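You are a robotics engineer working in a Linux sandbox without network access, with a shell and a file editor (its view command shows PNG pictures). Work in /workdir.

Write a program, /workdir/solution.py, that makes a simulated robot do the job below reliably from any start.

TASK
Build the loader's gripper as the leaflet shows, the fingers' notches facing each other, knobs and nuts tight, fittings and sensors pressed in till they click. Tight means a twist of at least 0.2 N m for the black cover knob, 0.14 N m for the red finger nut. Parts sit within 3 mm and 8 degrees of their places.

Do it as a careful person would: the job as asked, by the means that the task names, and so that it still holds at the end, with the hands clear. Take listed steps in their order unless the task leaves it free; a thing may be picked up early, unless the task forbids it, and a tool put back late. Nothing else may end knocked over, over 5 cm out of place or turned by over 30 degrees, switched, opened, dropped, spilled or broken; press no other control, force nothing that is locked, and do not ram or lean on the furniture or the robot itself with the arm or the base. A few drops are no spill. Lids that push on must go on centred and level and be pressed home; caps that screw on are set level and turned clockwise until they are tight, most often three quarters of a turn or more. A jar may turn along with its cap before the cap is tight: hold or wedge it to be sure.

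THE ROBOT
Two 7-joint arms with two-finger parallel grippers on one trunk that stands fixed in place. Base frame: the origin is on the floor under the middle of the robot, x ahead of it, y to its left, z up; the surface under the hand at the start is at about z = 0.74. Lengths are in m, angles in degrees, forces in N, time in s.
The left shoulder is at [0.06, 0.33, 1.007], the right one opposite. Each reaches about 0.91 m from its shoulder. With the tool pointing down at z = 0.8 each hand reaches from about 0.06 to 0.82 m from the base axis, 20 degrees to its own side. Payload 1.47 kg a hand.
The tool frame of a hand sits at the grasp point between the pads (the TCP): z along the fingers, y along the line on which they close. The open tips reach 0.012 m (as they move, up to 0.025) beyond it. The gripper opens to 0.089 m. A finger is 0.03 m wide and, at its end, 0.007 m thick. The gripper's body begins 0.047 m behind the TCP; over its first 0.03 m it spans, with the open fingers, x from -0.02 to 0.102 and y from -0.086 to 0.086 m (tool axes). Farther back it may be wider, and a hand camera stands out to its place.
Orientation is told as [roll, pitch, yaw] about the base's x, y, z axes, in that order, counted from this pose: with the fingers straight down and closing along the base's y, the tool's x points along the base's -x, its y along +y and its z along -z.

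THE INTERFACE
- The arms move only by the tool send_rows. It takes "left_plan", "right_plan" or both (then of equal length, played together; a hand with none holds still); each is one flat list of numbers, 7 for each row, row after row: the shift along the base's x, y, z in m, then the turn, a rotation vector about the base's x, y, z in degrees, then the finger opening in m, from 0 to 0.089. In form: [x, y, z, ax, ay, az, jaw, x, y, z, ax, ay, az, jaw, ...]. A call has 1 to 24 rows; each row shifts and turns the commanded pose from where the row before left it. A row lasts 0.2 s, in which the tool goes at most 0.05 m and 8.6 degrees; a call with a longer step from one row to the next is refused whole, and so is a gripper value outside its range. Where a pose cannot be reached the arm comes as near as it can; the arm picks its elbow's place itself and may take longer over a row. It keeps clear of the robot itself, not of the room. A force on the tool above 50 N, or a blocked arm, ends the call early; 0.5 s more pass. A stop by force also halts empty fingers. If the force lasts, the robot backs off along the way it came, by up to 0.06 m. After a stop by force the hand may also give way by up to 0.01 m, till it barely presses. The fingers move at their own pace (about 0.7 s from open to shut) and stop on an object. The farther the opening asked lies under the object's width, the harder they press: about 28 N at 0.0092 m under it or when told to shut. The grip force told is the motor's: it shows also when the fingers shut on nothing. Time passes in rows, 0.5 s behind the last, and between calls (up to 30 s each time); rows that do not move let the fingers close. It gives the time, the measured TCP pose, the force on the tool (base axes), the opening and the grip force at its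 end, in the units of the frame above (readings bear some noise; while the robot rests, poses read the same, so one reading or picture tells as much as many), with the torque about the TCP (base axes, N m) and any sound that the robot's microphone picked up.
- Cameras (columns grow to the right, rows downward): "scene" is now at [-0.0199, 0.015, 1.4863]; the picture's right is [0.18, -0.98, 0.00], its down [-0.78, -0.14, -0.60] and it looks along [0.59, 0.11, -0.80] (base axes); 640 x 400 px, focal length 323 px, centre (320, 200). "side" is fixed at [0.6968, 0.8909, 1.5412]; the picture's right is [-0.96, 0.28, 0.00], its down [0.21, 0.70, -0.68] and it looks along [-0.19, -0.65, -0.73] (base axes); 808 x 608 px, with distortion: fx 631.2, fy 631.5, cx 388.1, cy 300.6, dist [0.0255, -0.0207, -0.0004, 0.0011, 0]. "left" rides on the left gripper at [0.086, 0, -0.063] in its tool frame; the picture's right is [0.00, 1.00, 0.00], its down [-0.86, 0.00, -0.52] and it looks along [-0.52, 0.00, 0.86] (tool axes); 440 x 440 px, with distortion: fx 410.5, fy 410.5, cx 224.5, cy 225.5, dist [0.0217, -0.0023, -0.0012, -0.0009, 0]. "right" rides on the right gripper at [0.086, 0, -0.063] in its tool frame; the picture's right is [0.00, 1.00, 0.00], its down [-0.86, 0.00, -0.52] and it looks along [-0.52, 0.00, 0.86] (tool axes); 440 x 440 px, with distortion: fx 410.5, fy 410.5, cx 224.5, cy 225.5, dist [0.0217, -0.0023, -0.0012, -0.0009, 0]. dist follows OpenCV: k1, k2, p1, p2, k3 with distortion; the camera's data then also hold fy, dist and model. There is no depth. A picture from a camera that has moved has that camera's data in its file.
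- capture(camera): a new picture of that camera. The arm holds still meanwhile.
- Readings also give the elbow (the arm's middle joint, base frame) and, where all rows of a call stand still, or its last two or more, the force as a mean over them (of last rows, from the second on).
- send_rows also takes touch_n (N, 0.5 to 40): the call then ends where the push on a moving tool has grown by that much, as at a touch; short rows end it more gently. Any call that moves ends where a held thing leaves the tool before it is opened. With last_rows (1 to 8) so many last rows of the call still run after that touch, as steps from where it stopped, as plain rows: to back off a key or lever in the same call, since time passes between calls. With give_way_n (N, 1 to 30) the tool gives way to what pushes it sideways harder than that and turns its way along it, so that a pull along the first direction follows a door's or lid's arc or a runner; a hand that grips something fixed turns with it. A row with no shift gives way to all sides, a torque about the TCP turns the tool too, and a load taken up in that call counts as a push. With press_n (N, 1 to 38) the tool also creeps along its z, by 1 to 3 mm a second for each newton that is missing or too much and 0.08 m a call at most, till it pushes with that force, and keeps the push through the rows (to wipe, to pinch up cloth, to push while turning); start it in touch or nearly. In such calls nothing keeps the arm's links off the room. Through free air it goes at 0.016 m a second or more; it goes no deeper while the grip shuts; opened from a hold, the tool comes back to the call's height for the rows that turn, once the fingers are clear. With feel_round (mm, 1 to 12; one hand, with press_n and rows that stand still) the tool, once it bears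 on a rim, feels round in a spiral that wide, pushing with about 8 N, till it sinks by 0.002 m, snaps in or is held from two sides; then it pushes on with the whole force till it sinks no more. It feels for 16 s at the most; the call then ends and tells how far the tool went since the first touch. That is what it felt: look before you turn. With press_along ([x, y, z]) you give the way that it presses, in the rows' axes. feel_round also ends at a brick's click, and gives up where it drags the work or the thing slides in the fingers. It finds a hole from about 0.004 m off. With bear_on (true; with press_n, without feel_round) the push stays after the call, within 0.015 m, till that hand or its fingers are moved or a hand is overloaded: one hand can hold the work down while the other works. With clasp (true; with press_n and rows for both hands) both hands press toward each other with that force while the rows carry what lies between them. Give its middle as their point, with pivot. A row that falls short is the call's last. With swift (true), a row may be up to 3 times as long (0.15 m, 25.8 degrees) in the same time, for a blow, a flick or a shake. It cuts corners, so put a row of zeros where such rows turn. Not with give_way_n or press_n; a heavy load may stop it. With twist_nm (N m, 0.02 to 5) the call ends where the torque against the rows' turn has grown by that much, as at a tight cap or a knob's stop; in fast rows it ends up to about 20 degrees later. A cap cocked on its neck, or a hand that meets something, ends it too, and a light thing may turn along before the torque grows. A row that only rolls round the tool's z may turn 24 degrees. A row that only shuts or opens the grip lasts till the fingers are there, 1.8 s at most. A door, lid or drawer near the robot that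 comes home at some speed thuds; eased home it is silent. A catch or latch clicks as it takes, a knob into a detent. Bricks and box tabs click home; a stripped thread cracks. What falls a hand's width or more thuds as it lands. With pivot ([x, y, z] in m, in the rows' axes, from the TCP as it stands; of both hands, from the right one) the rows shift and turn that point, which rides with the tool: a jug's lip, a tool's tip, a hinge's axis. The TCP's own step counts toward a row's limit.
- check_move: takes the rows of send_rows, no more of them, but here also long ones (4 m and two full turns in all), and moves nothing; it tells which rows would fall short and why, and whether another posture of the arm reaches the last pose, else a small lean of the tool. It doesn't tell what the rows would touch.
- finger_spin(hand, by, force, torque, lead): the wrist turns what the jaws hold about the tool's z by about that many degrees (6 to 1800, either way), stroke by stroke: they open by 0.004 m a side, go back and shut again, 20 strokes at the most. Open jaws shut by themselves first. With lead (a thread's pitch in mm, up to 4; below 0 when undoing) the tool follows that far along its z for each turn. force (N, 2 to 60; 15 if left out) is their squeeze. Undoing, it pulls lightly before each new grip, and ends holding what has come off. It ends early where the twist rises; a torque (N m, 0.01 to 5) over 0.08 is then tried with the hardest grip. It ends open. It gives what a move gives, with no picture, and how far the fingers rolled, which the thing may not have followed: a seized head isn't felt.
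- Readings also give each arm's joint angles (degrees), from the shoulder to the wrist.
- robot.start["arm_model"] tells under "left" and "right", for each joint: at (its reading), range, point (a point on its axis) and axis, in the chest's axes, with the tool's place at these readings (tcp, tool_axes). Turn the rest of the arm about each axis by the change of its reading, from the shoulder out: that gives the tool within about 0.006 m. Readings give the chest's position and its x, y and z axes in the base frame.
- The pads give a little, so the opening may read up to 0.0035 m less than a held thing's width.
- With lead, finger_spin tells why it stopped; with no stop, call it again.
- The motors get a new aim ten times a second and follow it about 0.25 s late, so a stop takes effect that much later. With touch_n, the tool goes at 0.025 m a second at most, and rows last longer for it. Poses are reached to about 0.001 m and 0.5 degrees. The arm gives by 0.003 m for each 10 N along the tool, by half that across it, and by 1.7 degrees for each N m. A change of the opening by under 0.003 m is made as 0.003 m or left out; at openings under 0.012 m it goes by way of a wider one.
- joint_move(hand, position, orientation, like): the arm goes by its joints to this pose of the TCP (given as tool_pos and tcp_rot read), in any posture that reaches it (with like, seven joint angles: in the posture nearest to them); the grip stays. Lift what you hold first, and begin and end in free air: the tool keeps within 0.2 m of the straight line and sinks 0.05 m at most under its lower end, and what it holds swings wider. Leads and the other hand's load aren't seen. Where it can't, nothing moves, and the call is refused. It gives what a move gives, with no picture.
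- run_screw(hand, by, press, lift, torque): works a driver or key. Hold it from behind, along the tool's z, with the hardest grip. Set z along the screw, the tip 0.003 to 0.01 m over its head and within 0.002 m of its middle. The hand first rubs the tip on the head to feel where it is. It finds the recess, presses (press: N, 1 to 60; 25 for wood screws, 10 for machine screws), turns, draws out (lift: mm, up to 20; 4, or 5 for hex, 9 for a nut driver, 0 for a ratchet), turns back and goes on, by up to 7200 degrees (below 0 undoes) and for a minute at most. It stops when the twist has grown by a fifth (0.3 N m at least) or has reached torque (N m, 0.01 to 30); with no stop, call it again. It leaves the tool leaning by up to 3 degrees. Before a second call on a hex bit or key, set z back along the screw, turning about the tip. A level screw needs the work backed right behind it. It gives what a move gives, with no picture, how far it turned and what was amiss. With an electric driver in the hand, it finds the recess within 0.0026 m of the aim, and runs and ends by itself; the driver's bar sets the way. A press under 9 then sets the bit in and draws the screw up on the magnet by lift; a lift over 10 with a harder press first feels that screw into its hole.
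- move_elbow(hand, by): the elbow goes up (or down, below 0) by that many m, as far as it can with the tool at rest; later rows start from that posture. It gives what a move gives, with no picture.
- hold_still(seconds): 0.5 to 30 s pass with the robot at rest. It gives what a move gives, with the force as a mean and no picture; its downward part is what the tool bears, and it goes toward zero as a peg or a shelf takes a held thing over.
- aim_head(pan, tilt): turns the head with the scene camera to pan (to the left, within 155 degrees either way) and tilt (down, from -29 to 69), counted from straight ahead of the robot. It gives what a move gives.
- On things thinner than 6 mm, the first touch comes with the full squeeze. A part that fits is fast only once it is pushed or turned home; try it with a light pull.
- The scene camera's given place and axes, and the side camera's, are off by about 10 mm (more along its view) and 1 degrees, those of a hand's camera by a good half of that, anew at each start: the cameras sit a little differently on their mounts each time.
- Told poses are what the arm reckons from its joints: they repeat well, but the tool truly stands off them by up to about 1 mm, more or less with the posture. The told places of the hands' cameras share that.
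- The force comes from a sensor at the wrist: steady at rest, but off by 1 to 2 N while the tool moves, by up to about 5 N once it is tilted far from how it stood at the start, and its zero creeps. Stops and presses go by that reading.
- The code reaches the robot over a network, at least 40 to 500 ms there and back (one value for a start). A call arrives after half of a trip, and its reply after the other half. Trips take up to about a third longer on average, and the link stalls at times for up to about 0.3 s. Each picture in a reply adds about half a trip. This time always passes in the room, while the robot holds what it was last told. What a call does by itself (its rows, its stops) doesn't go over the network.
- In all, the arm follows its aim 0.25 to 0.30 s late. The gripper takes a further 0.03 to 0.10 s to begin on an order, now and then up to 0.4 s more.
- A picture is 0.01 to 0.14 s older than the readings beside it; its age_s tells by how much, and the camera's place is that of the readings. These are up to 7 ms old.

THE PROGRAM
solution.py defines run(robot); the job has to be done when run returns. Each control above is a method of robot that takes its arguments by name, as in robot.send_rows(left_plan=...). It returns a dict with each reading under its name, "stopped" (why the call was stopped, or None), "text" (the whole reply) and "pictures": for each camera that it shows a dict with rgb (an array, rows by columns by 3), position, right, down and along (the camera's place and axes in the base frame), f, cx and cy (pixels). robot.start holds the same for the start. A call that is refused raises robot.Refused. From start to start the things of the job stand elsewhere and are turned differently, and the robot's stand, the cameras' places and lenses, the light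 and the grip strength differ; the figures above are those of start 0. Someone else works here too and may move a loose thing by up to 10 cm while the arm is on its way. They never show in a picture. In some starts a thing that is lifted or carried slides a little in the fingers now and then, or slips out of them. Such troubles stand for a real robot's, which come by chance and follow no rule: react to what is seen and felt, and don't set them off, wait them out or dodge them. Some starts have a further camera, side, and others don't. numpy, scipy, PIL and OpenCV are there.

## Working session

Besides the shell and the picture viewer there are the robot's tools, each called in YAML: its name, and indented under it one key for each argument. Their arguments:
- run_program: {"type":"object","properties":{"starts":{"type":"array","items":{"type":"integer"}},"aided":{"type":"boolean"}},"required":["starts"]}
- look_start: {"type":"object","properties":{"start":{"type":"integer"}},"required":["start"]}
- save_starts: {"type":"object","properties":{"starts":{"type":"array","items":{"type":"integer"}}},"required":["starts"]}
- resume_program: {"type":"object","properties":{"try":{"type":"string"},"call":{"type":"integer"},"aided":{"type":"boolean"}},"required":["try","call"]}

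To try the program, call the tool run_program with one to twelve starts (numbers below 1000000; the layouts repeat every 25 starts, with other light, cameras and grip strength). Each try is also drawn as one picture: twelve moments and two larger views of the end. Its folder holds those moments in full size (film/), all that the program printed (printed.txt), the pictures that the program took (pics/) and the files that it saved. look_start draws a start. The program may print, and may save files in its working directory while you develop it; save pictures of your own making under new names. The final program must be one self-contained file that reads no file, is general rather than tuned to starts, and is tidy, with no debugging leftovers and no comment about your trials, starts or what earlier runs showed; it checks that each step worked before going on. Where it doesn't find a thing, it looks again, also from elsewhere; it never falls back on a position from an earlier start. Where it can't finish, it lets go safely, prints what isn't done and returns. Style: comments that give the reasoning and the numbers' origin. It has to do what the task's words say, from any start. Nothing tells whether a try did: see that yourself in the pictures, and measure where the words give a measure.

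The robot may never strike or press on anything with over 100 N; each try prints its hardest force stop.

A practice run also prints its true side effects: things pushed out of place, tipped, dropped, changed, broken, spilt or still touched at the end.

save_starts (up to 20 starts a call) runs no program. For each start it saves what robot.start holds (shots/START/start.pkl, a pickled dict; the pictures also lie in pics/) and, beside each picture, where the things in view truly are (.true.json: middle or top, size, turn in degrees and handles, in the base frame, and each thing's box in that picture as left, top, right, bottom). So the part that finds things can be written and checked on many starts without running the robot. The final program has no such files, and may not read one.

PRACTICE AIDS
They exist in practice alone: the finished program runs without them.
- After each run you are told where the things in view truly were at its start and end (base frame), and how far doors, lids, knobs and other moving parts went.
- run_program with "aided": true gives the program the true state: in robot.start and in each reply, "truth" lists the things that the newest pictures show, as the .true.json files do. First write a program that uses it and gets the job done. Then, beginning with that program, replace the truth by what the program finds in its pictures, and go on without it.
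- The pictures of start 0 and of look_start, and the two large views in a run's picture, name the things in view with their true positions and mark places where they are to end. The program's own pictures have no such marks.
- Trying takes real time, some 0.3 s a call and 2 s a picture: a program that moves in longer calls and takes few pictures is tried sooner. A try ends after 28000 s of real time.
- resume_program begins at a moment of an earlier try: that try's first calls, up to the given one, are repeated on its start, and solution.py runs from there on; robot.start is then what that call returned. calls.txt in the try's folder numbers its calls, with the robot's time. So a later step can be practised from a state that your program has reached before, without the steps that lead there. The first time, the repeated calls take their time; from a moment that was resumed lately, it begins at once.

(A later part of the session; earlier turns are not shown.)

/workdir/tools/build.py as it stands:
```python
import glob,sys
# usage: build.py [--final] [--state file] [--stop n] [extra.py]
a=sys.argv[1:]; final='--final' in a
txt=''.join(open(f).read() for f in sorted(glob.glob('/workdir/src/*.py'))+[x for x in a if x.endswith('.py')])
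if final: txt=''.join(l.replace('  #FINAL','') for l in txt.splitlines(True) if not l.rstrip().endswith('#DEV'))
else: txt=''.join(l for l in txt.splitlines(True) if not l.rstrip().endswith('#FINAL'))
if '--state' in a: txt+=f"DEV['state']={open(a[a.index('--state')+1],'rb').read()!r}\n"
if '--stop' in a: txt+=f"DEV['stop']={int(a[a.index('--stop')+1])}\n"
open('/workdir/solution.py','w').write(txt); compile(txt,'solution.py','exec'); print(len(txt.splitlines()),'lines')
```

run_program:
  starts: [11,12,13,14,15,16,17,18,19,20,22,23]

```text
start 11: the program ran to its end; ended at 1218 s after 636 calls; force stops 0; side effects: none; picture: runs/018_start11/film.png
truly, at the start (base frame, m): brass pinion middle [0.752, -0.02, 0.754], turned 68.0 degrees; slotted cover middle [0.674, 0.219, 0.757], turned -91.0 degrees; rack slide middle [0.432, -0.067, 0.767], turned 40.0 degrees; blue riser block middle [0.75, -0.142, 0.746], turned -32.0 degrees; notched finger middle [0.373, -0.217, 0.747], turned -66.0 degrees; rack slide middle [0.41, 0.315, 0.767], turned -141.0 degrees; blue riser block middle [0.512, -0.177, 0.746], turned 23.0 degrees; notched finger middle [0.504, 0.027, 0.747], turned -88.0 degrees; black cover knob middle [0.685, -0.052, 0.748], turned -72.0 degrees; red finger nut middle [0.642, -0.36, 0.748], turned -126.0 degrees; brass air fitting middle [0.73, 0.027, 0.748], turned 109.0 degrees; orange jaw sensor middle [0.575, -0.296, 0.748], turned -81.0 degrees; black cover knob middle [0.607, 0.255, 0.748], turned -88.0 degrees; red finger nut middle [0.451, -0.235, 0.748], turned 156.0 degrees; brass air fitting middle [0.45, -0.351, 0.748], turned -136.0 degrees; orange jaw sensor middle [0.639, -0.453, 0.748], turned -83.0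 degrees
truly, at the end (base frame, m): brass pinion middle [0.62, -0.05, 0.79], turned 56.0 degrees; slotted cover middle [0.62, -0.05, 0.791], turned -90.0 degrees; rack slide middle [0.62, -0.064, 0.803], turned -91.0 degrees; blue riser block middle [0.62, 0.004, 0.801], turned 0.0 degrees; notched finger middle [0.62, -0.09, 0.814], turned -90.0 degrees; rack slide middle [0.62, -0.033, 0.803], turned 89.0 degrees; blue riser block middle [0.619, -0.101, 0.801], turned 90.0 degrees; notched finger middle [0.62, -0.008, 0.814], turned 90.0 degrees; black cover knob middle [0.62, -0.148, 0.802], turned -36.0 degrees; red finger nut middle [0.62, -0.101, 0.83], turned -60.0 degrees; brass air fitting middle [0.57, -0.024, 0.774], turned 90.0 degrees; orange jaw sensor middle [0.57, 0.03, 0.78], turned -160.0 degrees; black cover knob middle [0.62, 0.048, 0.802], turned 77.0 degrees; red finger nut middle [0.62, 0.004, 0.83], turned 168.0 degrees; brass air fitting middle [0.57, -0.076, 0.774], turned 92.0 degrees; orange jaw sensor middle [0.57, -0.13, 0.78], turned 169.0 degrees
Trouble: no way was found to take a notched finger
The gripper is built.

start 12: the program ran to its end; ended at 239 s after 123 calls; force stops 0; side effects: none; picture: runs/018_start12/film.png
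truly, at the start (base frame, m): brass pinion middle [0.738, -0.086, 0.754], turned -127.0 degrees; slotted cover middle [0.693, 0.207, 0.757], turned -91.0 degrees; rack slide middle [0.367, 0.173, 0.767], turned 160.0 degrees; blue riser block middle [0.762, -0.258, 0.746], turned -30.0 degrees; notched finger middle [0.521, -0.304, 0.747], turned 13.0 degrees; rack slide middle [0.592, 0.142, 0.767], turned 118.0 degrees; blue riser block middle [0.763, -0.474, 0.746], turned 133.0 degrees; notched finger middle [0.435, 0.026, 0.747], turned 154.0 degrees; black cover knob middle [0.504, -0.009, 0.748], turned -126.0 degrees; red finger nut middle [0.42, -0.372, 0.748], turned 172.0 degrees; brass air fitting middle [0.654, -0.265, 0.748], turned -21.0 degrees; orange jaw sensor middle [0.5, -0.234, 0.748], turned 169.0 degrees; black cover knob middle [0.489, -0.108, 0.748], turned 126.0 degrees; red finger nut middle [0.619, -0.539, 0.748], turned -167.0 degrees; brass air fitting middle [0.643, -0.471, 0.748], turned -123.0 degrees; orange jaw sensor middle [0.707, -0.232, 0.748], turned 104.0 degrees
truly, at the end (base frame, m): brass pinion middle [0.62, -0.1, 0.79], turned -142.0 degrees; slotted cover middle [0.693, 0.207, 0.757], turned -91.0 degrees; rack slide middle [0.62, -0.084, 0.803], turned 90.0 degrees; blue riser block middle [0.762, -0.258, 0.746], turned -30.0 degrees; notched finger middle [0.521, -0.304, 0.747], turned 13.0 degrees; rack slide middle [0.592, 0.142, 0.767], turned 118.0 degrees; blue riser block middle [0.763, -0.474, 0.746], turned 133.0 degrees; notched finger middle [0.435, 0.026, 0.747], turned 154.0 degrees; black cover knob middle [0.504, -0.009, 0.748], turned -126.0 degrees; red finger nut middle [0.42, -0.372, 0.748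], turned 172.0 degrees; brass air fitting middle [0.654, -0.265, 0.748], turned -21.0 degrees; orange jaw sensor middle [0.5, -0.234, 0.748], turned 169.0 degrees; black cover knob middle [0.489, -0.108, 0.748], turned 126.0 degrees; red finger nut middle [0.619, -0.539, 0.748], turned -167.0 degrees; brass air fitting middle [0.643, -0.471, 0.748], turned -123.0 degrees; orange jaw sensor middle [0.707, -0.232, 0.748], turned 104.0 degrees
Trouble: the rack slipped out of the fingers
Trouble: a pose is out of reach
Trouble: a pose is out of reach
Trouble: a pose is out of reach
Trouble: a pose is out of reach
Trouble: a pose is out of reach
Giving up: five tries have failed
Not done: right rack, cover, left knob, right knob, left riser, right riser, left notched finger, right notched finger, left nut, right nut, left fitting, right fitting, left sensor, right sensor.

start 13: the program ran to its end; ended at 1255 s after 656 calls; force stops 0; side effects: none; picture: runs/018_start13/film.png
truly, at the start (base frame, m): brass pinion middle [0.505, 0.098, 0.754], turned -82.0 degrees; slotted cover middle [0.685, 0.416, 0.757], turned -84.0 degrees; rack slide middle [0.373, 0.097, 0.767], turned -46.0 degrees; blue riser block middle [0.42, -0.019, 0.746], turned 178.0 degrees; notched finger middle [0.443, -0.198, 0.747], turned 33.0 degrees; rack slide middle [0.341, 0.311, 0.767], turned 96.0 degrees; blue riser block middle [0.491, -0.05, 0.746], turned -63.0 degrees; notched finger middle [0.461, -0.298, 0.747], turned -45.0 degrees; black cover knob middle [0.525, 0.292, 0.748], turned 102.0 degrees; red finger nut middle [0.514, -0.157, 0.748], turned 55.0 degrees; brass air fitting middle [0.527, -0.107, 0.748], turned 166.0 degrees; orange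 jaw sensor middle [0.626, -0.222, 0.748], turned 172.0 degrees; black cover knob middle [0.587, 0.501, 0.748], turned 110.0 degrees; red finger nut middle [0.698, 0.006, 0.748], turned 5.0 degrees; brass air fitting middle [0.636, -0.101, 0.748], turned 107.0 degrees; orange jaw sensor middle [0.859, -0.086, 0.748], turned -86.0 degrees
truly, at the end (base frame, m): brass pinion middle [0.62, 0.1, 0.79], turned -67.0 degrees; slotted cover middle [0.62, 0.1, 0.791], turned 90.0 degrees; rack slide middle [0.62, 0.086, 0.803], turned -91.0 degrees; blue riser block middle [0.62, 0.153, 0.801], turned 90.0 degrees; notched finger middle [0.62, 0.061, 0.814], turned -91.0 degrees; rack slide middle [0.62, 0.116, 0.803], turned 89.0 degrees; blue riser block middle [0.62, 0.049, 0.801], turned -1.0 degrees; notched finger middle [0.62, 0.141, 0.814], turned 90.0 degrees; black cover knob middle [0.62, 0.002, 0.802], turned 41.0 degrees; red finger nut middle [0.62, 0.049, 0.83], turned -112.0 degrees; brass air fitting middle [0.57, 0.074, 0.774], turned 89.0 degrees; orange jaw sensor middle [0.57, 0.02, 0.78], turned -164.0 degrees; black cover knob middle [0.62, 0.198, 0.802], turned 38.0 degrees; red finger nut middle [0.62, 0.153, 0.83], turned 101.0 degrees; brass air fitting middle [0.57, 0.126, 0.774], turned 90.0 degrees; orange jaw sensor middle [0.57, 0.18, 0.78], turned -129.0 degrees
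Trouble: the fitting is no longer where it was seen
The gripper is built.

start 14: the program ran to its end; ended at 1449 s after 645 calls; force stops 0; side effects: none; picture: runs/018_start14/film.png
truly, at the start (base frame, m): brass pinion middle [0.51, 0.083, 0.754], turned 157.0 degrees; slotted cover middle [0.747, 0.262, 0.757], turned -81.0 degrees; rack slide middle [0.454, 0.444, 0.767], turned -136.0 degrees; blue riser block middle [0.752, -0.092, 0.746], turned 177.0 degrees; notched finger middle [0.441, 0.062, 0.747], turned -74.0 degrees; rack slide middle [0.598, 0.393, 0.767], turned -91.0 degrees; blue riser block middle [0.599, -0.4, 0.746], turned 37.0 degrees; notched finger middle [0.498, -0.303, 0.747], turned 136.0 degrees; black cover knob middle [0.518, 0.237, 0.748], turned 147.0 degrees; red finger nut middle [0.738, -0.427, 0.748], turned -110.0 degrees; brass air fitting middle [0.533, -0.234, 0.748], turned -155.0 degrees; orange jaw sensor middle [0.47, -0.047, 0.748], turned 110.0 degrees; black cover knob middle [0.419, 0.351, 0.748], turned -162.0 degrees; red finger nut middle [0.594, -0.223, 0.748], turned -57.0 degrees; brass air fitting middle [0.564, -0.172, 0.748], turned 90.0 degrees; orange jaw sensor middle [0.366, -0.304, 0.748], turned -93.0 degrees
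truly, at the end (base frame, m): brass pinion middle [0.62, 0.0, 0.79], turned 158.0 degrees; slotted cover middle [0.62, 0.0, 0.791], turned -90.0 degrees; rack slide middle [0.62, 0.016, 0.803], turned 89.0 degrees; blue riser block middle [0.621, 0.053, 0.801], turned 90.0 degrees; notched finger middle [0.621, 0.041, 0.814], turned 90.0 degrees; rack slide middle [0.62, -0.015, 0.803], turned -91.0 degrees; blue riser block middle [0.62, -0.053, 0.801], turned 89.0 degrees; notched finger middle [0.62, -0.041, 0.814], turned -91.0 degrees; black cover knob middle [0.62, -0.098, 0.802], turned 83.0 degrees; red finger nut middle [0.62, -0.052, 0.83], turned -11.0 degrees; brass air fitting middle [0.57, -0.026, 0.774], turned 90.0 degrees; orange jaw sensor middle [0.57, 0.08, 0.78], turned 171.0 degrees; black cover knob middle [0.62, 0.098, 0.802], turned 128.0 degrees; red finger nut middle [0.62, 0.053, 0.83], turned -46.0 degrees; brass air fitting middle [0.57, 0.026, 0.774], turned 90.0 degrees; orange jaw sensor middle [0.57, -0.08, 0.78], turned -170.0 degrees
Trouble: the left arm fell short
The gripper is built.

start 15: the program ran to its end; ended at 1125 s after 634 calls; force stops 0; side effects: none; picture: runs/018_start15/film.png
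truly, at the start (base frame, m): brass pinion middle [0.698, 0.162, 0.754], turned 114.0 degrees; slotted cover middle [0.717, 0.339, 0.757], turned -81.0 degrees; rack slide middle [0.302, 0.186, 0.767], turned -121.0 degrees; blue riser block middle [0.701, 0.042, 0.746], turned 94.0 degrees; notched finger middle [0.399, 0.064, 0.747], turned -106.0 degrees; rack slide middle [0.6, 0.431, 0.767], turned 6.0 degrees; blue riser block middle [0.533, -0.325, 0.746], turned -132.0 degrees; notched finger middle [0.798, -0.259, 0.747], turned -52.0 degrees; black cover knob middle [0.426, 0.162, 0.748], turned -146.0 degrees; red finger nut middle [0.751, -0.14, 0.748], turned -102.0 degrees; brass air fitting middle [0.752, 0.129, 0.748], turned 101.0 degrees; orange jaw sensor middle [0.573, -0.228, 0.748], turned -76.0 degrees; black cover knob middle [0.628, 0.307, 0.748], turned -45.0 degrees; red finger nut middle [0.583, -0.298, 0.748], turned 59.0 degrees; brass air fitting middle [0.696, -0.005, 0.748], turned -18.0 degrees; orange jaw sensor middle [0.638, -0.156, 0.748], turned -43.0 degrees
truly, at the end (base frame, m): brass pinion middle [0.619, 0.05, 0.79], turned 101.0 degrees; slotted cover middle [0.62, 0.05, 0.791], turned -90.0 degrees; rack slide middle [0.62, 0.034, 0.803], turned -91.0 degrees; blue riser block middle [0.62, 0.102, 0.801], turned 0.0 degrees; notched finger middle [0.621, 0.091, 0.814], turned 90.0 degrees; rack slide middle [0.62, 0.065, 0.803], turned 89.0 degrees; blue riser block middle [0.619, -0.002, 0.801], turned 0.0 degrees; notched finger middle [0.619, 0.01, 0.814], turned -90.0 degrees; black cover knob middle [0.62, -0.048, 0.802], turned 172.0 degrees; red finger nut middle [0.62, 0.102, 0.83], turned -50.0 degrees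; brass air fitting middle [0.57, 0.076, 0.774], turned 90.0 degrees; orange jaw sensor middle [0.573, -0.228, 0.748], turned -76.0 degrees; black cover knob middle [0.62, 0.148, 0.802], turned -101.0 degrees; red finger nut middle [0.62, -0.003, 0.83], turned -74.0 degrees; brass air fitting middle [0.696, -0.005, 0.748], turned -18.0 degrees; orange jaw sensor middle [0.638, -0.156, 0.748], turned -43.0 degrees
Trouble: no way was found to take a fitting
Trouble: no way was found to take a fitting
Trouble: no way was found to take a fitting
Trouble: no way was found to take a fitting
Trouble: no way was found to take a fitting
Giving up: five tries have failed
Not done: right fitting, left sensor, right sensor.

start 16: the program ran to its end; ended at 1254 s after 666 calls; force stops 0; side effects: none; picture: runs/018_start16/film.png
truly, at the start (base frame, m): brass pinion middle [0.598, 0.355, 0.754], turned 135.0 degrees; slotted cover middle [0.692, 0.383, 0.757], turned -94.0 degrees; rack slide middle [0.465, 0.082, 0.767], turned 142.0 degrees; blue riser block middle [0.686, -0.402, 0.746], turned -41.0 degrees; notched finger middle [0.374, -0.232, 0.747], turned 40.0 degrees; rack slide middle [0.436, 0.474, 0.767], turned 114.0 degrees; blue riser block middle [0.456, -0.061, 0.746], turned -74.0 degrees; notched finger middle [0.448, -0.151, 0.747], turned 39.0 degrees; black cover knob middle [0.567, 0.452, 0.748], turned -33.0 degrees; red finger nut middle [0.59, -0.253, 0.748], turned -99.0 degrees; brass air fitting middle [0.69, -0.043, 0.748], turned -15.0 degrees; orange jaw sensor middle [0.602, -0.117, 0.748], turned -109.0 degrees; black cover knob middle [0.443, 0.203, 0.748], turned -92.0 degrees; red finger nut middle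 [0.79, -0.22, 0.748], turned -112.0 degrees; brass air fitting middle [0.625, -0.194, 0.748], turned 38.0 degrees; orange jaw sensor middle [0.539, -0.094, 0.748], turned -95.0 degrees
truly, at the end (base frame, m): brass pinion middle [0.62, 0.1, 0.79], turned 127.0 degrees; slotted cover middle [0.62, 0.1, 0.791], turned 90.0 degrees; rack slide middle [0.62, 0.085, 0.803], turned -90.0 degrees; blue riser block middle [0.62, 0.048, 0.801], turned 90.0 degrees; notched finger middle [0.62, 0.059, 0.814], turned -90.0 degrees; rack slide middle [0.62, 0.115, 0.803], turned 90.0 degrees; blue riser block middle [0.62, 0.152, 0.801], turned -91.0 degrees; notched finger middle [0.621, 0.14, 0.814], turned 90.0 degrees; black cover knob middle [0.62, 0.198, 0.802], turned -98.0 degrees; red finger nut middle [0.62, 0.048, 0.83], turned -77.0 degrees; brass air fitting middle [0.57, 0.126, 0.774], turned 90.0 degrees; orange jaw sensor middle [0.57, 0.02, 0.78], turned -114.0 degrees; black cover knob middle [0.62, 0.002, 0.802], turned -145.0 degrees; red finger nut middle [0.62, 0.152, 0.83], turned -50.0 degrees; brass air fitting middle [0.57, 0.074, 0.774], turned 75.0 degrees; orange jaw sensor middle [0.57, 0.18, 0.78], turned 180.0 degrees
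Trouble: a pose is out of reach
The gripper is built.

start 17: the program ran to its end; ended at 1198 s after 642 calls; force stops 0; side effects: none; picture: runs/018_start17/film.png
truly, at the start (base frame, m): brass pinion middle [0.538, -0.226, 0.754], turned -62.0 degrees; slotted cover middle [0.682, 0.229, 0.757], turned -90.0 degrees; rack slide middle [0.58, 0.162, 0.767], turned 23.0 degrees; blue riser block middle [0.449, -0.239, 0.746], turned 36.0 degrees; notched finger middle [0.549, -0.41, 0.747], turned -27.0 degrees; rack slide middle [0.402, 0.117, 0.767], turned -44.0 degrees; blue riser block middle [0.461, -0.072, 0.746], turned -144.0 degrees; notched finger middle [0.422, -0.349, 0.747], turned -25.0 degrees; black cover knob middle [0.601, 0.249, 0.748], turned -28.0 degrees; red finger nut middle [0.703, -0.188, 0.748], turned 79.0 degrees; brass air fitting middle [0.542, -0.306, 0.748], turned -76.0 degrees; orange jaw sensor middle [0.812, -0.377, 0.748], turned -7.0 degrees; black cover knob middle [0.459, 0.23, 0.748], turned 120.0 degrees; red finger nut middle [0.704, -0.014, 0.748], turned -55.0 degrees; brass air fitting middle [0.435, -0.179, 0.748], turned 110.0 degrees; orange jaw sensor middle [0.857, -0.323, 0.748], turned -45.0 degrees
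truly, at the end (base frame, m): brass pinion middle [0.62, -0.05, 0.79], turned -48.0 degrees; slotted cover middle [0.62, -0.05, 0.791], turned -90.0 degrees; rack slide middle [0.62, -0.032, 0.803], turned 89.0 degrees; blue riser block middle [0.62, -0.103, 0.801], turned 89.0 degrees; notched finger middle [0.62, -0.091, 0.814], turned -90.0 degrees; rack slide middle [0.62, -0.066, 0.803], turned -90.0 degrees; blue riser block middle [0.62, 0.005, 0.801], turned -90.0 degrees; notched finger middle [0.62, -0.007, 0.814], turned 90.0 degrees; black cover knob middle [0.62, 0.048, 0.802], turned -98.0 degrees; red finger nut middle [0.62, -0.103, 0.83], turned 104.0 degrees; brass air fitting middle [0.57, -0.076, 0.774], turned 90.0 degrees; orange jaw sensor middle [0.57, -0.13, 0.78], turned 132.0 degrees; black cover knob middle [0.62, -0.148, 0.802], turned 99.0 degrees; red finger nut middle [0.62, 0.005, 0.83], turned -109.0 degrees; brass air fitting middle [0.57, -0.024, 0.774], turned 91.0 degrees; orange jaw sensor middle [0.57, 0.03, 0.78], turned 170.0 degrees
The gripper is built.

start 18: the program ran to its end; ended at 1106 s after 535 calls; force stops 0; side effects: lg fitting0 is still touched; picture: runs/018_start18/film.png
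truly, at the start (base frame, m): brass pinion middle [0.415, -0.07, 0.754], turned -43.0 degrees; slotted cover middle [0.706, 0.268, 0.757], turned -61.0 degrees; rack slide middle [0.575, 0.161, 0.767], turned -82.0 degrees; blue riser block middle [0.711, -0.026, 0.746], turned -139.0 degrees; notched finger middle [0.48, -0.175, 0.747], turned 51.0 degrees; rack slide middle [0.298, 0.071, 0.767], turned 24.0 degrees; blue riser block middle [0.484, -0.43, 0.746], turned 80.0 degrees; notched finger middle [0.361, -0.35, 0.747], turned 168.0 degrees; black cover knob middle [0.448, 0.058, 0.748], turned 159.0 degrees; red finger nut middle [0.702, -0.141, 0.748], turned 82.0 degrees; brass air fitting middle [0.458, -0.302, 0.748], turned -71.0 degrees; orange jaw sensor middle [0.522, -0.277, 0.748], turned -61.0 degrees; black cover knob middle [0.532, 0.308, 0.748], turned 61.0 degrees; red finger nut middle [0.622, -0.284, 0.748], turned 5.0 degrees; brass air fitting middle [0.385, -0.255, 0.748], turned 31.0 degrees; orange jaw sensor middle [0.557, -0.373, 0.748], turned 109.0 degrees
truly, at the end (base frame, m): brass pinion middle [0.62, -0.05, 0.79], turned -28.0 degrees; slotted cover middle [0.62, -0.05, 0.791], turned -90.0 degrees; rack slide middle [0.62, -0.034, 0.803], turned 89.0 degrees; blue riser block middle [0.621, 0.002, 0.801], turned -91.0 degrees; notched finger middle [0.62, -0.009, 0.814], turned 90.0 degrees; rack slide middle [0.62, -0.065, 0.803], turned -91.0 degrees; blue riser block middle [0.62, -0.102, 0.801], turned 179.0 degrees; notched finger middle [0.62, -0.09, 0.814], turned -91.0 degrees; black cover knob middle [0.62, -0.148, 0.802], turned 142.0 degrees; red finger nut middle [0.62, 0.003, 0.83], turned 103.0 degrees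; brass air fitting middle [0.649, -0.269, 0.867], turned 91.0 degrees; orange jaw sensor middle [0.522, -0.277, 0.748], turned -61.0 degrees; black cover knob middle [0.62, 0.048, 0.802], turned -9.0 degrees; red finger nut middle [0.62, -0.102, 0.83], turned 41.0 degrees; brass air fitting middle [0.57, -0.024, 0.774], turned 89.0 degrees; orange jaw sensor middle [0.557, -0.373, 0.748], turned 109.0 degrees
Trouble: the fitting is no longer where it was seen
Trouble: the right arm fell short
Trouble: the right arm was stopped: stopped in row 10 (right hand): the arm was blocked (forearm on something outside); the commanded pose is now the measured one
Trouble: there is no clear way
Trouble: there is no clear way
Trouble: there is no clear way
Giving up: five tries have failed
Trouble while drawing back: there is no clear way
Not done: right fitting, left sensor, right sensor.

start 19: the program ran to its end; ended at 1052 s after 596 calls; force stops 0; side effects: none; picture: runs/018_start19/film.png
truly, at the start (base frame, m): brass pinion middle [0.461, -0.01, 0.754], turned -130.0 degrees; slotted cover middle [0.7, 0.22, 0.757], turned -85.0 degrees; rack slide middle [0.512, 0.225, 0.767], turned -26.0 degrees; blue riser block middle [0.691, -0.512, 0.746], turned -156.0 degrees; notched finger middle [0.542, -0.482, 0.747], turned 7.0 degrees; rack slide middle [0.817, 0.282, 0.767], turned -141.0 degrees; blue riser block middle [0.51, -0.29, 0.746], turned 77.0 degrees; notched finger middle [0.488, -0.222, 0.747], turned -161.0 degrees; black cover knob middle [0.482, 0.146, 0.748], turned -112.0 degrees; red finger nut middle [0.528, -0.384, 0.748], turned 108.0 degrees; brass air fitting middle [0.602, -0.348, 0.748], turned -38.0 degrees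; orange jaw sensor middle [0.718, -0.142, 0.748], turned 92.0 degrees; black cover knob middle [0.555, 0.127, 0.748], turned 94.0 degrees; red finger nut middle [0.71, -0.197, 0.748], turned -130.0 degrees; brass air fitting middle [0.401, -0.296, 0.748], turned -91.0 degrees; orange jaw sensor middle [0.606, -0.252, 0.748], turned 81.0 degrees
truly, at the end (base frame, m): brass pinion middle [0.62, -0.05, 0.79], turned -113.0 degrees; slotted cover middle [0.62, -0.051, 0.791], turned -90.0 degrees; rack slide middle [0.62, -0.065, 0.803], turned -91.0 degrees; blue riser block middle [0.619, -0.102, 0.801], turned -90.0 degrees; notched finger middle [0.62, -0.09, 0.814], turned -90.0 degrees; rack slide middle [0.62, -0.032, 0.803], turned 89.0 degrees; blue riser block middle [0.62, 0.004, 0.801], turned 179.0 degrees; notched finger middle [0.62, -0.008, 0.814], turned 90.0 degrees; black cover knob middle [0.62, 0.048, 0.802], turned -127.0 degrees; red finger nut middle [0.62, -0.102, 0.83], turned 144.0 degrees; brass air fitting middle [0.57, -0.076, 0.774], turned 90.0 degrees; orange jaw sensor middle [0.57, 0.03, 0.78], turned 169.0 degrees; black cover knob middle [0.62, -0.148, 0.802], turned 95.0 degrees; red finger nut middle [0.62, 0.005, 0.83], turned -154.0 degrees; brass air fitting middle [0.57, -0.024, 0.774], turned 89.0 degrees; orange jaw sensor middle [0.57, -0.13, 0.78], turned 168.0 degrees
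The gripper is built.

start 20: the program ran to its end; ended at 1233 s after 655 calls; force stops 0; side effects: none; picture: runs/018_start20/film.png
truly, at the start (base frame, m): brass pinion middle [0.413, 0.141, 0.754], turned -145.0 degrees; slotted cover middle [0.705, 0.428, 0.757], turned -98.0 degrees; rack slide middle [0.532, 0.362, 0.767], turned -177.0 degrees; blue riser block middle [0.725, 0.113, 0.746], turned -119.0 degrees; notched finger middle [0.623, -0.097, 0.747], turned 54.0 degrees; rack slide middle [0.396, 0.524, 0.767], turned -167.0 degrees; blue riser block middle [0.548, -0.05, 0.746], turned 107.0 degrees; notched finger middle [0.572, -0.192, 0.747], turned 93.0 degrees; black cover knob middle [0.487, 0.071, 0.748], turned -69.0 degrees; red finger nut middle [0.67, -0.268, 0.748], turned -115.0 degrees; brass air fitting middle [0.539, 0.257, 0.748], turned 1.0 degrees; orange jaw sensor middle [0.51, 0.188, 0.748], turned 60.0 degrees; black cover knob middle [0.384, 0.207, 0.748], turned 110.0 degrees; red finger nut middle [0.748, 0.027, 0.748], turned 14.0 degrees; brass air fitting middle [0.758, -0.165, 0.748], turned 36.0 degrees; orange jaw sensor middle [0.779, -0.317, 0.748], turned -39.0 degrees
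truly, at the end (base frame, m): brass pinion middle [0.619, 0.15, 0.79], turned -123.0 degrees; slotted cover middle [0.62, 0.15, 0.791], turned 90.0 degrees; rack slide middle [0.62, 0.135, 0.803], turned -91.0 degrees; blue riser block middle [0.62, 0.204, 0.801], turned 90.0 degrees; notched finger middle [0.62, 0.192, 0.814], turned 90.0 degrees; rack slide middle [0.62, 0.167, 0.803], turned 89.0 degrees; blue riser block middle [0.62, 0.099, 0.801], turned 179.0 degrees; notched finger middle [0.619, 0.11, 0.814], turned -91.0 degrees; black cover knob middle [0.62, 0.052, 0.802], turned -83.0 degrees; red finger nut middle [0.62, 0.098, 0.83], turned -79.0 degrees; brass air fitting middle [0.539, 0.257, 0.748], turned 1.0 degrees; orange jaw sensor middle [0.51, 0.188, 0.748], turned 60.0 degrees; black cover knob middle [0.62, 0.248, 0.802], turned 80.0 degrees; red finger nut middle [0.62, 0.204, 0.83], turned 124.0 degrees; brass air fitting middle [0.57, 0.176, 0.774], turned 90.0 degrees; orange jaw sensor middle [0.779, -0.317, 0.748], turned -39.0 degrees
Trouble: the rack is no longer where it was seen
Trouble: there is no clear way
Trouble: no way was found to take a fitting
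Trouble: no way was found to take a fitting
Trouble: no way was found to take a fitting
Trouble: no way was found to take a fitting
Trouble: no way was found to take a fitting
Giving up: five tries have failed
Not done: right fitting, left sensor, right sensor.

start 22: the program ran to its end; ended at 1203 s after 653 calls; force stops 0; side effects: none; picture: runs/018_start22/film.png
truly, at the start (base frame, m): brass pinion middle [0.443, 0.075, 0.754], turned -89.0 degrees; slotted cover middle [0.717, 0.291, 0.757], turned -79.0 degrees; rack slide middle [0.439, 0.133, 0.767], turned 7.0 degrees; blue riser block middle [0.528, -0.174, 0.746], turned -95.0 degrees; notched finger middle [0.449, -0.211, 0.747], turned -100.0 degrees; rack slide middle [0.573, 0.302, 0.767], turned -7.0 degrees; blue riser block middle [0.748, 0.093, 0.746], turned 76.0 degrees; notched finger middle [0.868, -0.248, 0.747], turned 66.0 degrees; black cover knob middle [0.426, 0.222, 0.748], turned 67.0 degrees; red finger nut middle [0.579, -0.271, 0.748], turned 129.0 degrees; brass air fitting middle [0.772, -0.209, 0.748], turned 106.0 degrees; orange jaw sensor middle [0.486, 0.013, 0.748], turned -172.0 degrees; black cover knob middle [0.51, -0.049, 0.748], turned 11.0 degrees; red finger nut middle [0.445, -0.082, 0.748], turned 76.0 degrees; brass air fitting middle [0.506, -0.252, 0.748], turned -149.0 degrees; orange jaw sensor middle [0.574, -0.22, 0.748], turned 3.0 degrees
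truly, at the end (base frame, m): brass pinion middle [0.62, 0.0, 0.79], turned -101.0 degrees; slotted cover middle [0.62, 0.0, 0.791], turned -90.0 degrees; rack slide middle [0.62, -0.015, 0.803], turned -90.0 degrees; blue riser block middle [0.621, -0.053, 0.801], turned 0.0 degrees; notched finger middle [0.62, 0.042, 0.814], turned 90.0 degrees; rack slide middle [0.62, 0.016, 0.803], turned 89.0 degrees; blue riser block middle [0.621, 0.054, 0.801], turned 0.0 degrees; notched finger middle [0.62, -0.041, 0.814], turned -90.0 degrees; black cover knob middle [0.62, 0.098, 0.802], turned 52.0 degrees; red finger nut middle [0.62, -0.052, 0.83], turned -14.0 degrees; brass air fitting middle [0.57, 0.026, 0.774], turned 90.0 degrees; orange jaw sensor middle [0.57, 0.08, 0.78], turned -175.0 degrees; black cover knob middle [0.62, -0.098, 0.802], turned 4.0 degrees; red finger nut middle [0.62, 0.053, 0.83], turned 140.0 degrees; brass air fitting middle [0.57, -0.026, 0.774], turned 90.0 degrees; orange jaw sensor middle [0.57, -0.08, 0.78], turned 169.0 degrees
The gripper is built.

start 23: the program ran to its end; ended at 378 s after 227 calls; force stops 0; side effects: none; picture: runs/018_start23/film.png
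truly, at the start (base frame, m): brass pinion middle [0.352, 0.16, 0.754], turned 65.0 degrees; slotted cover middle [0.669, 0.507, 0.757], turned -92.0 degrees; rack slide middle [0.456, 0.431, 0.767], turned -1.0 degrees; blue riser block middle [0.777, -0.269, 0.746], turned 110.0 degrees; notched finger middle [0.441, 0.114, 0.747], turned -49.0 degrees; rack slide middle [0.47, 0.532, 0.767], turned 173.0 degrees; blue riser block middle [0.635, -0.098, 0.746], turned -104.0 degrees; notched finger middle [0.45, -0.229, 0.747], turned 171.0 degrees; black cover knob middle [0.489, 0.307, 0.748], turned -115.0 degrees; red finger nut middle [0.449, 0.037, 0.748], turned 151.0 degrees; brass air fitting middle [0.507, 0.126, 0.748], turned 126.0 degrees; orange jaw sensor middle [0.582, -0.145, 0.748], turned -23.0 degrees; black cover knob middle [0.644, 0.333, 0.748], turned 3.0 degrees; red finger nut middle [0.295, -0.111, 0.748], turned 105.0 degrees; brass air fitting middle [0.588, -0.059, 0.748], turned -6.0 degrees; orange jaw sensor middle [0.86, -0.137, 0.748], turned 34.0 degrees
truly, at the end (base frame, m): brass pinion middle [0.62, 0.15, 0.79], turned 80.0 degrees; slotted cover middle [0.701, 0.213, 0.743], turned 86.0 degrees; rack slide middle [0.62, 0.134, 0.803], turned -90.0 degrees; blue riser block middle [0.777, -0.269, 0.746], turned 110.0 degrees; notched finger middle [0.441, 0.114, 0.747], turned -49.0 degrees; rack slide middle [0.619, 0.167, 0.803], turned 90.0 degrees; blue riser block middle [0.635, -0.098, 0.746], turned -104.0 degrees; notched finger middle [0.45, -0.229, 0.747], turned 171.0 degrees; black cover knob middle [0.489, 0.307, 0.748], turned -115.0 degrees; red finger nut middle [0.449, 0.037, 0.748], turned 151.0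 degrees; brass air fitting middle [0.507, 0.126, 0.748], turned 126.0 degrees; orange jaw sensor middle [0.582, -0.145, 0.748], turned -23.0 degrees; black cover knob middle [0.644, 0.333, 0.748], turned 3.0 degrees; red finger nut middle [0.295, -0.111, 0.748], turned 105.0 degrees; brass air fitting middle [0.588, -0.059, 0.748], turned -6.0 degrees; orange jaw sensor middle [0.86, -0.137, 0.748], turned 34.0 degrees
Trouble: the rack slipped out of the fingers
Trouble: the cover slipped out of the fingers
Trouble: no way was found to take a cover
Trouble: no way was found to take a cover
Trouble: no way was found to take a cover
Trouble: no way was found to take a cover
Giving up: five tries have failed
Not done: cover, left knob, right knob, left riser, right riser, left notched finger, right notched finger, left nut, right nut, left fitting, right fitting, left sensor, right sensor.
```

```bash
cd /workdir && ls && wc -l src/*.py && python3 tools/build.py --final && cp solution.py backup_018.py && rm -rf /tmp/src_018 && cp -r src /tmp/src_018 && cp -r src src_018_backup && ls runs | tail -20
```

```text
backup_016.py
exp
pics
runs
shots
solution.py
src
start0
tools
v
   32 src/05_dev.py
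   91 src/10_base.py
  158 src/20_shape.py
  138 src/25_parts.py
  134 src/30_view.py
  204 src/40_see.py
  240 src/50_scene.py
  164 src/60_arm.py
  175 src/70_plan.py
  634 src/80_job.py
 1970 total
1901 lines
016_start2
016_start3
016_start5
016_start6
016_start7
016_start8
016_start9
017_start10
018_start11
018_start12
018_start13
018_start14
018_start15
018_start16
018_start17
018_start18
018_start19
018_start20
018_start22
018_start23
```

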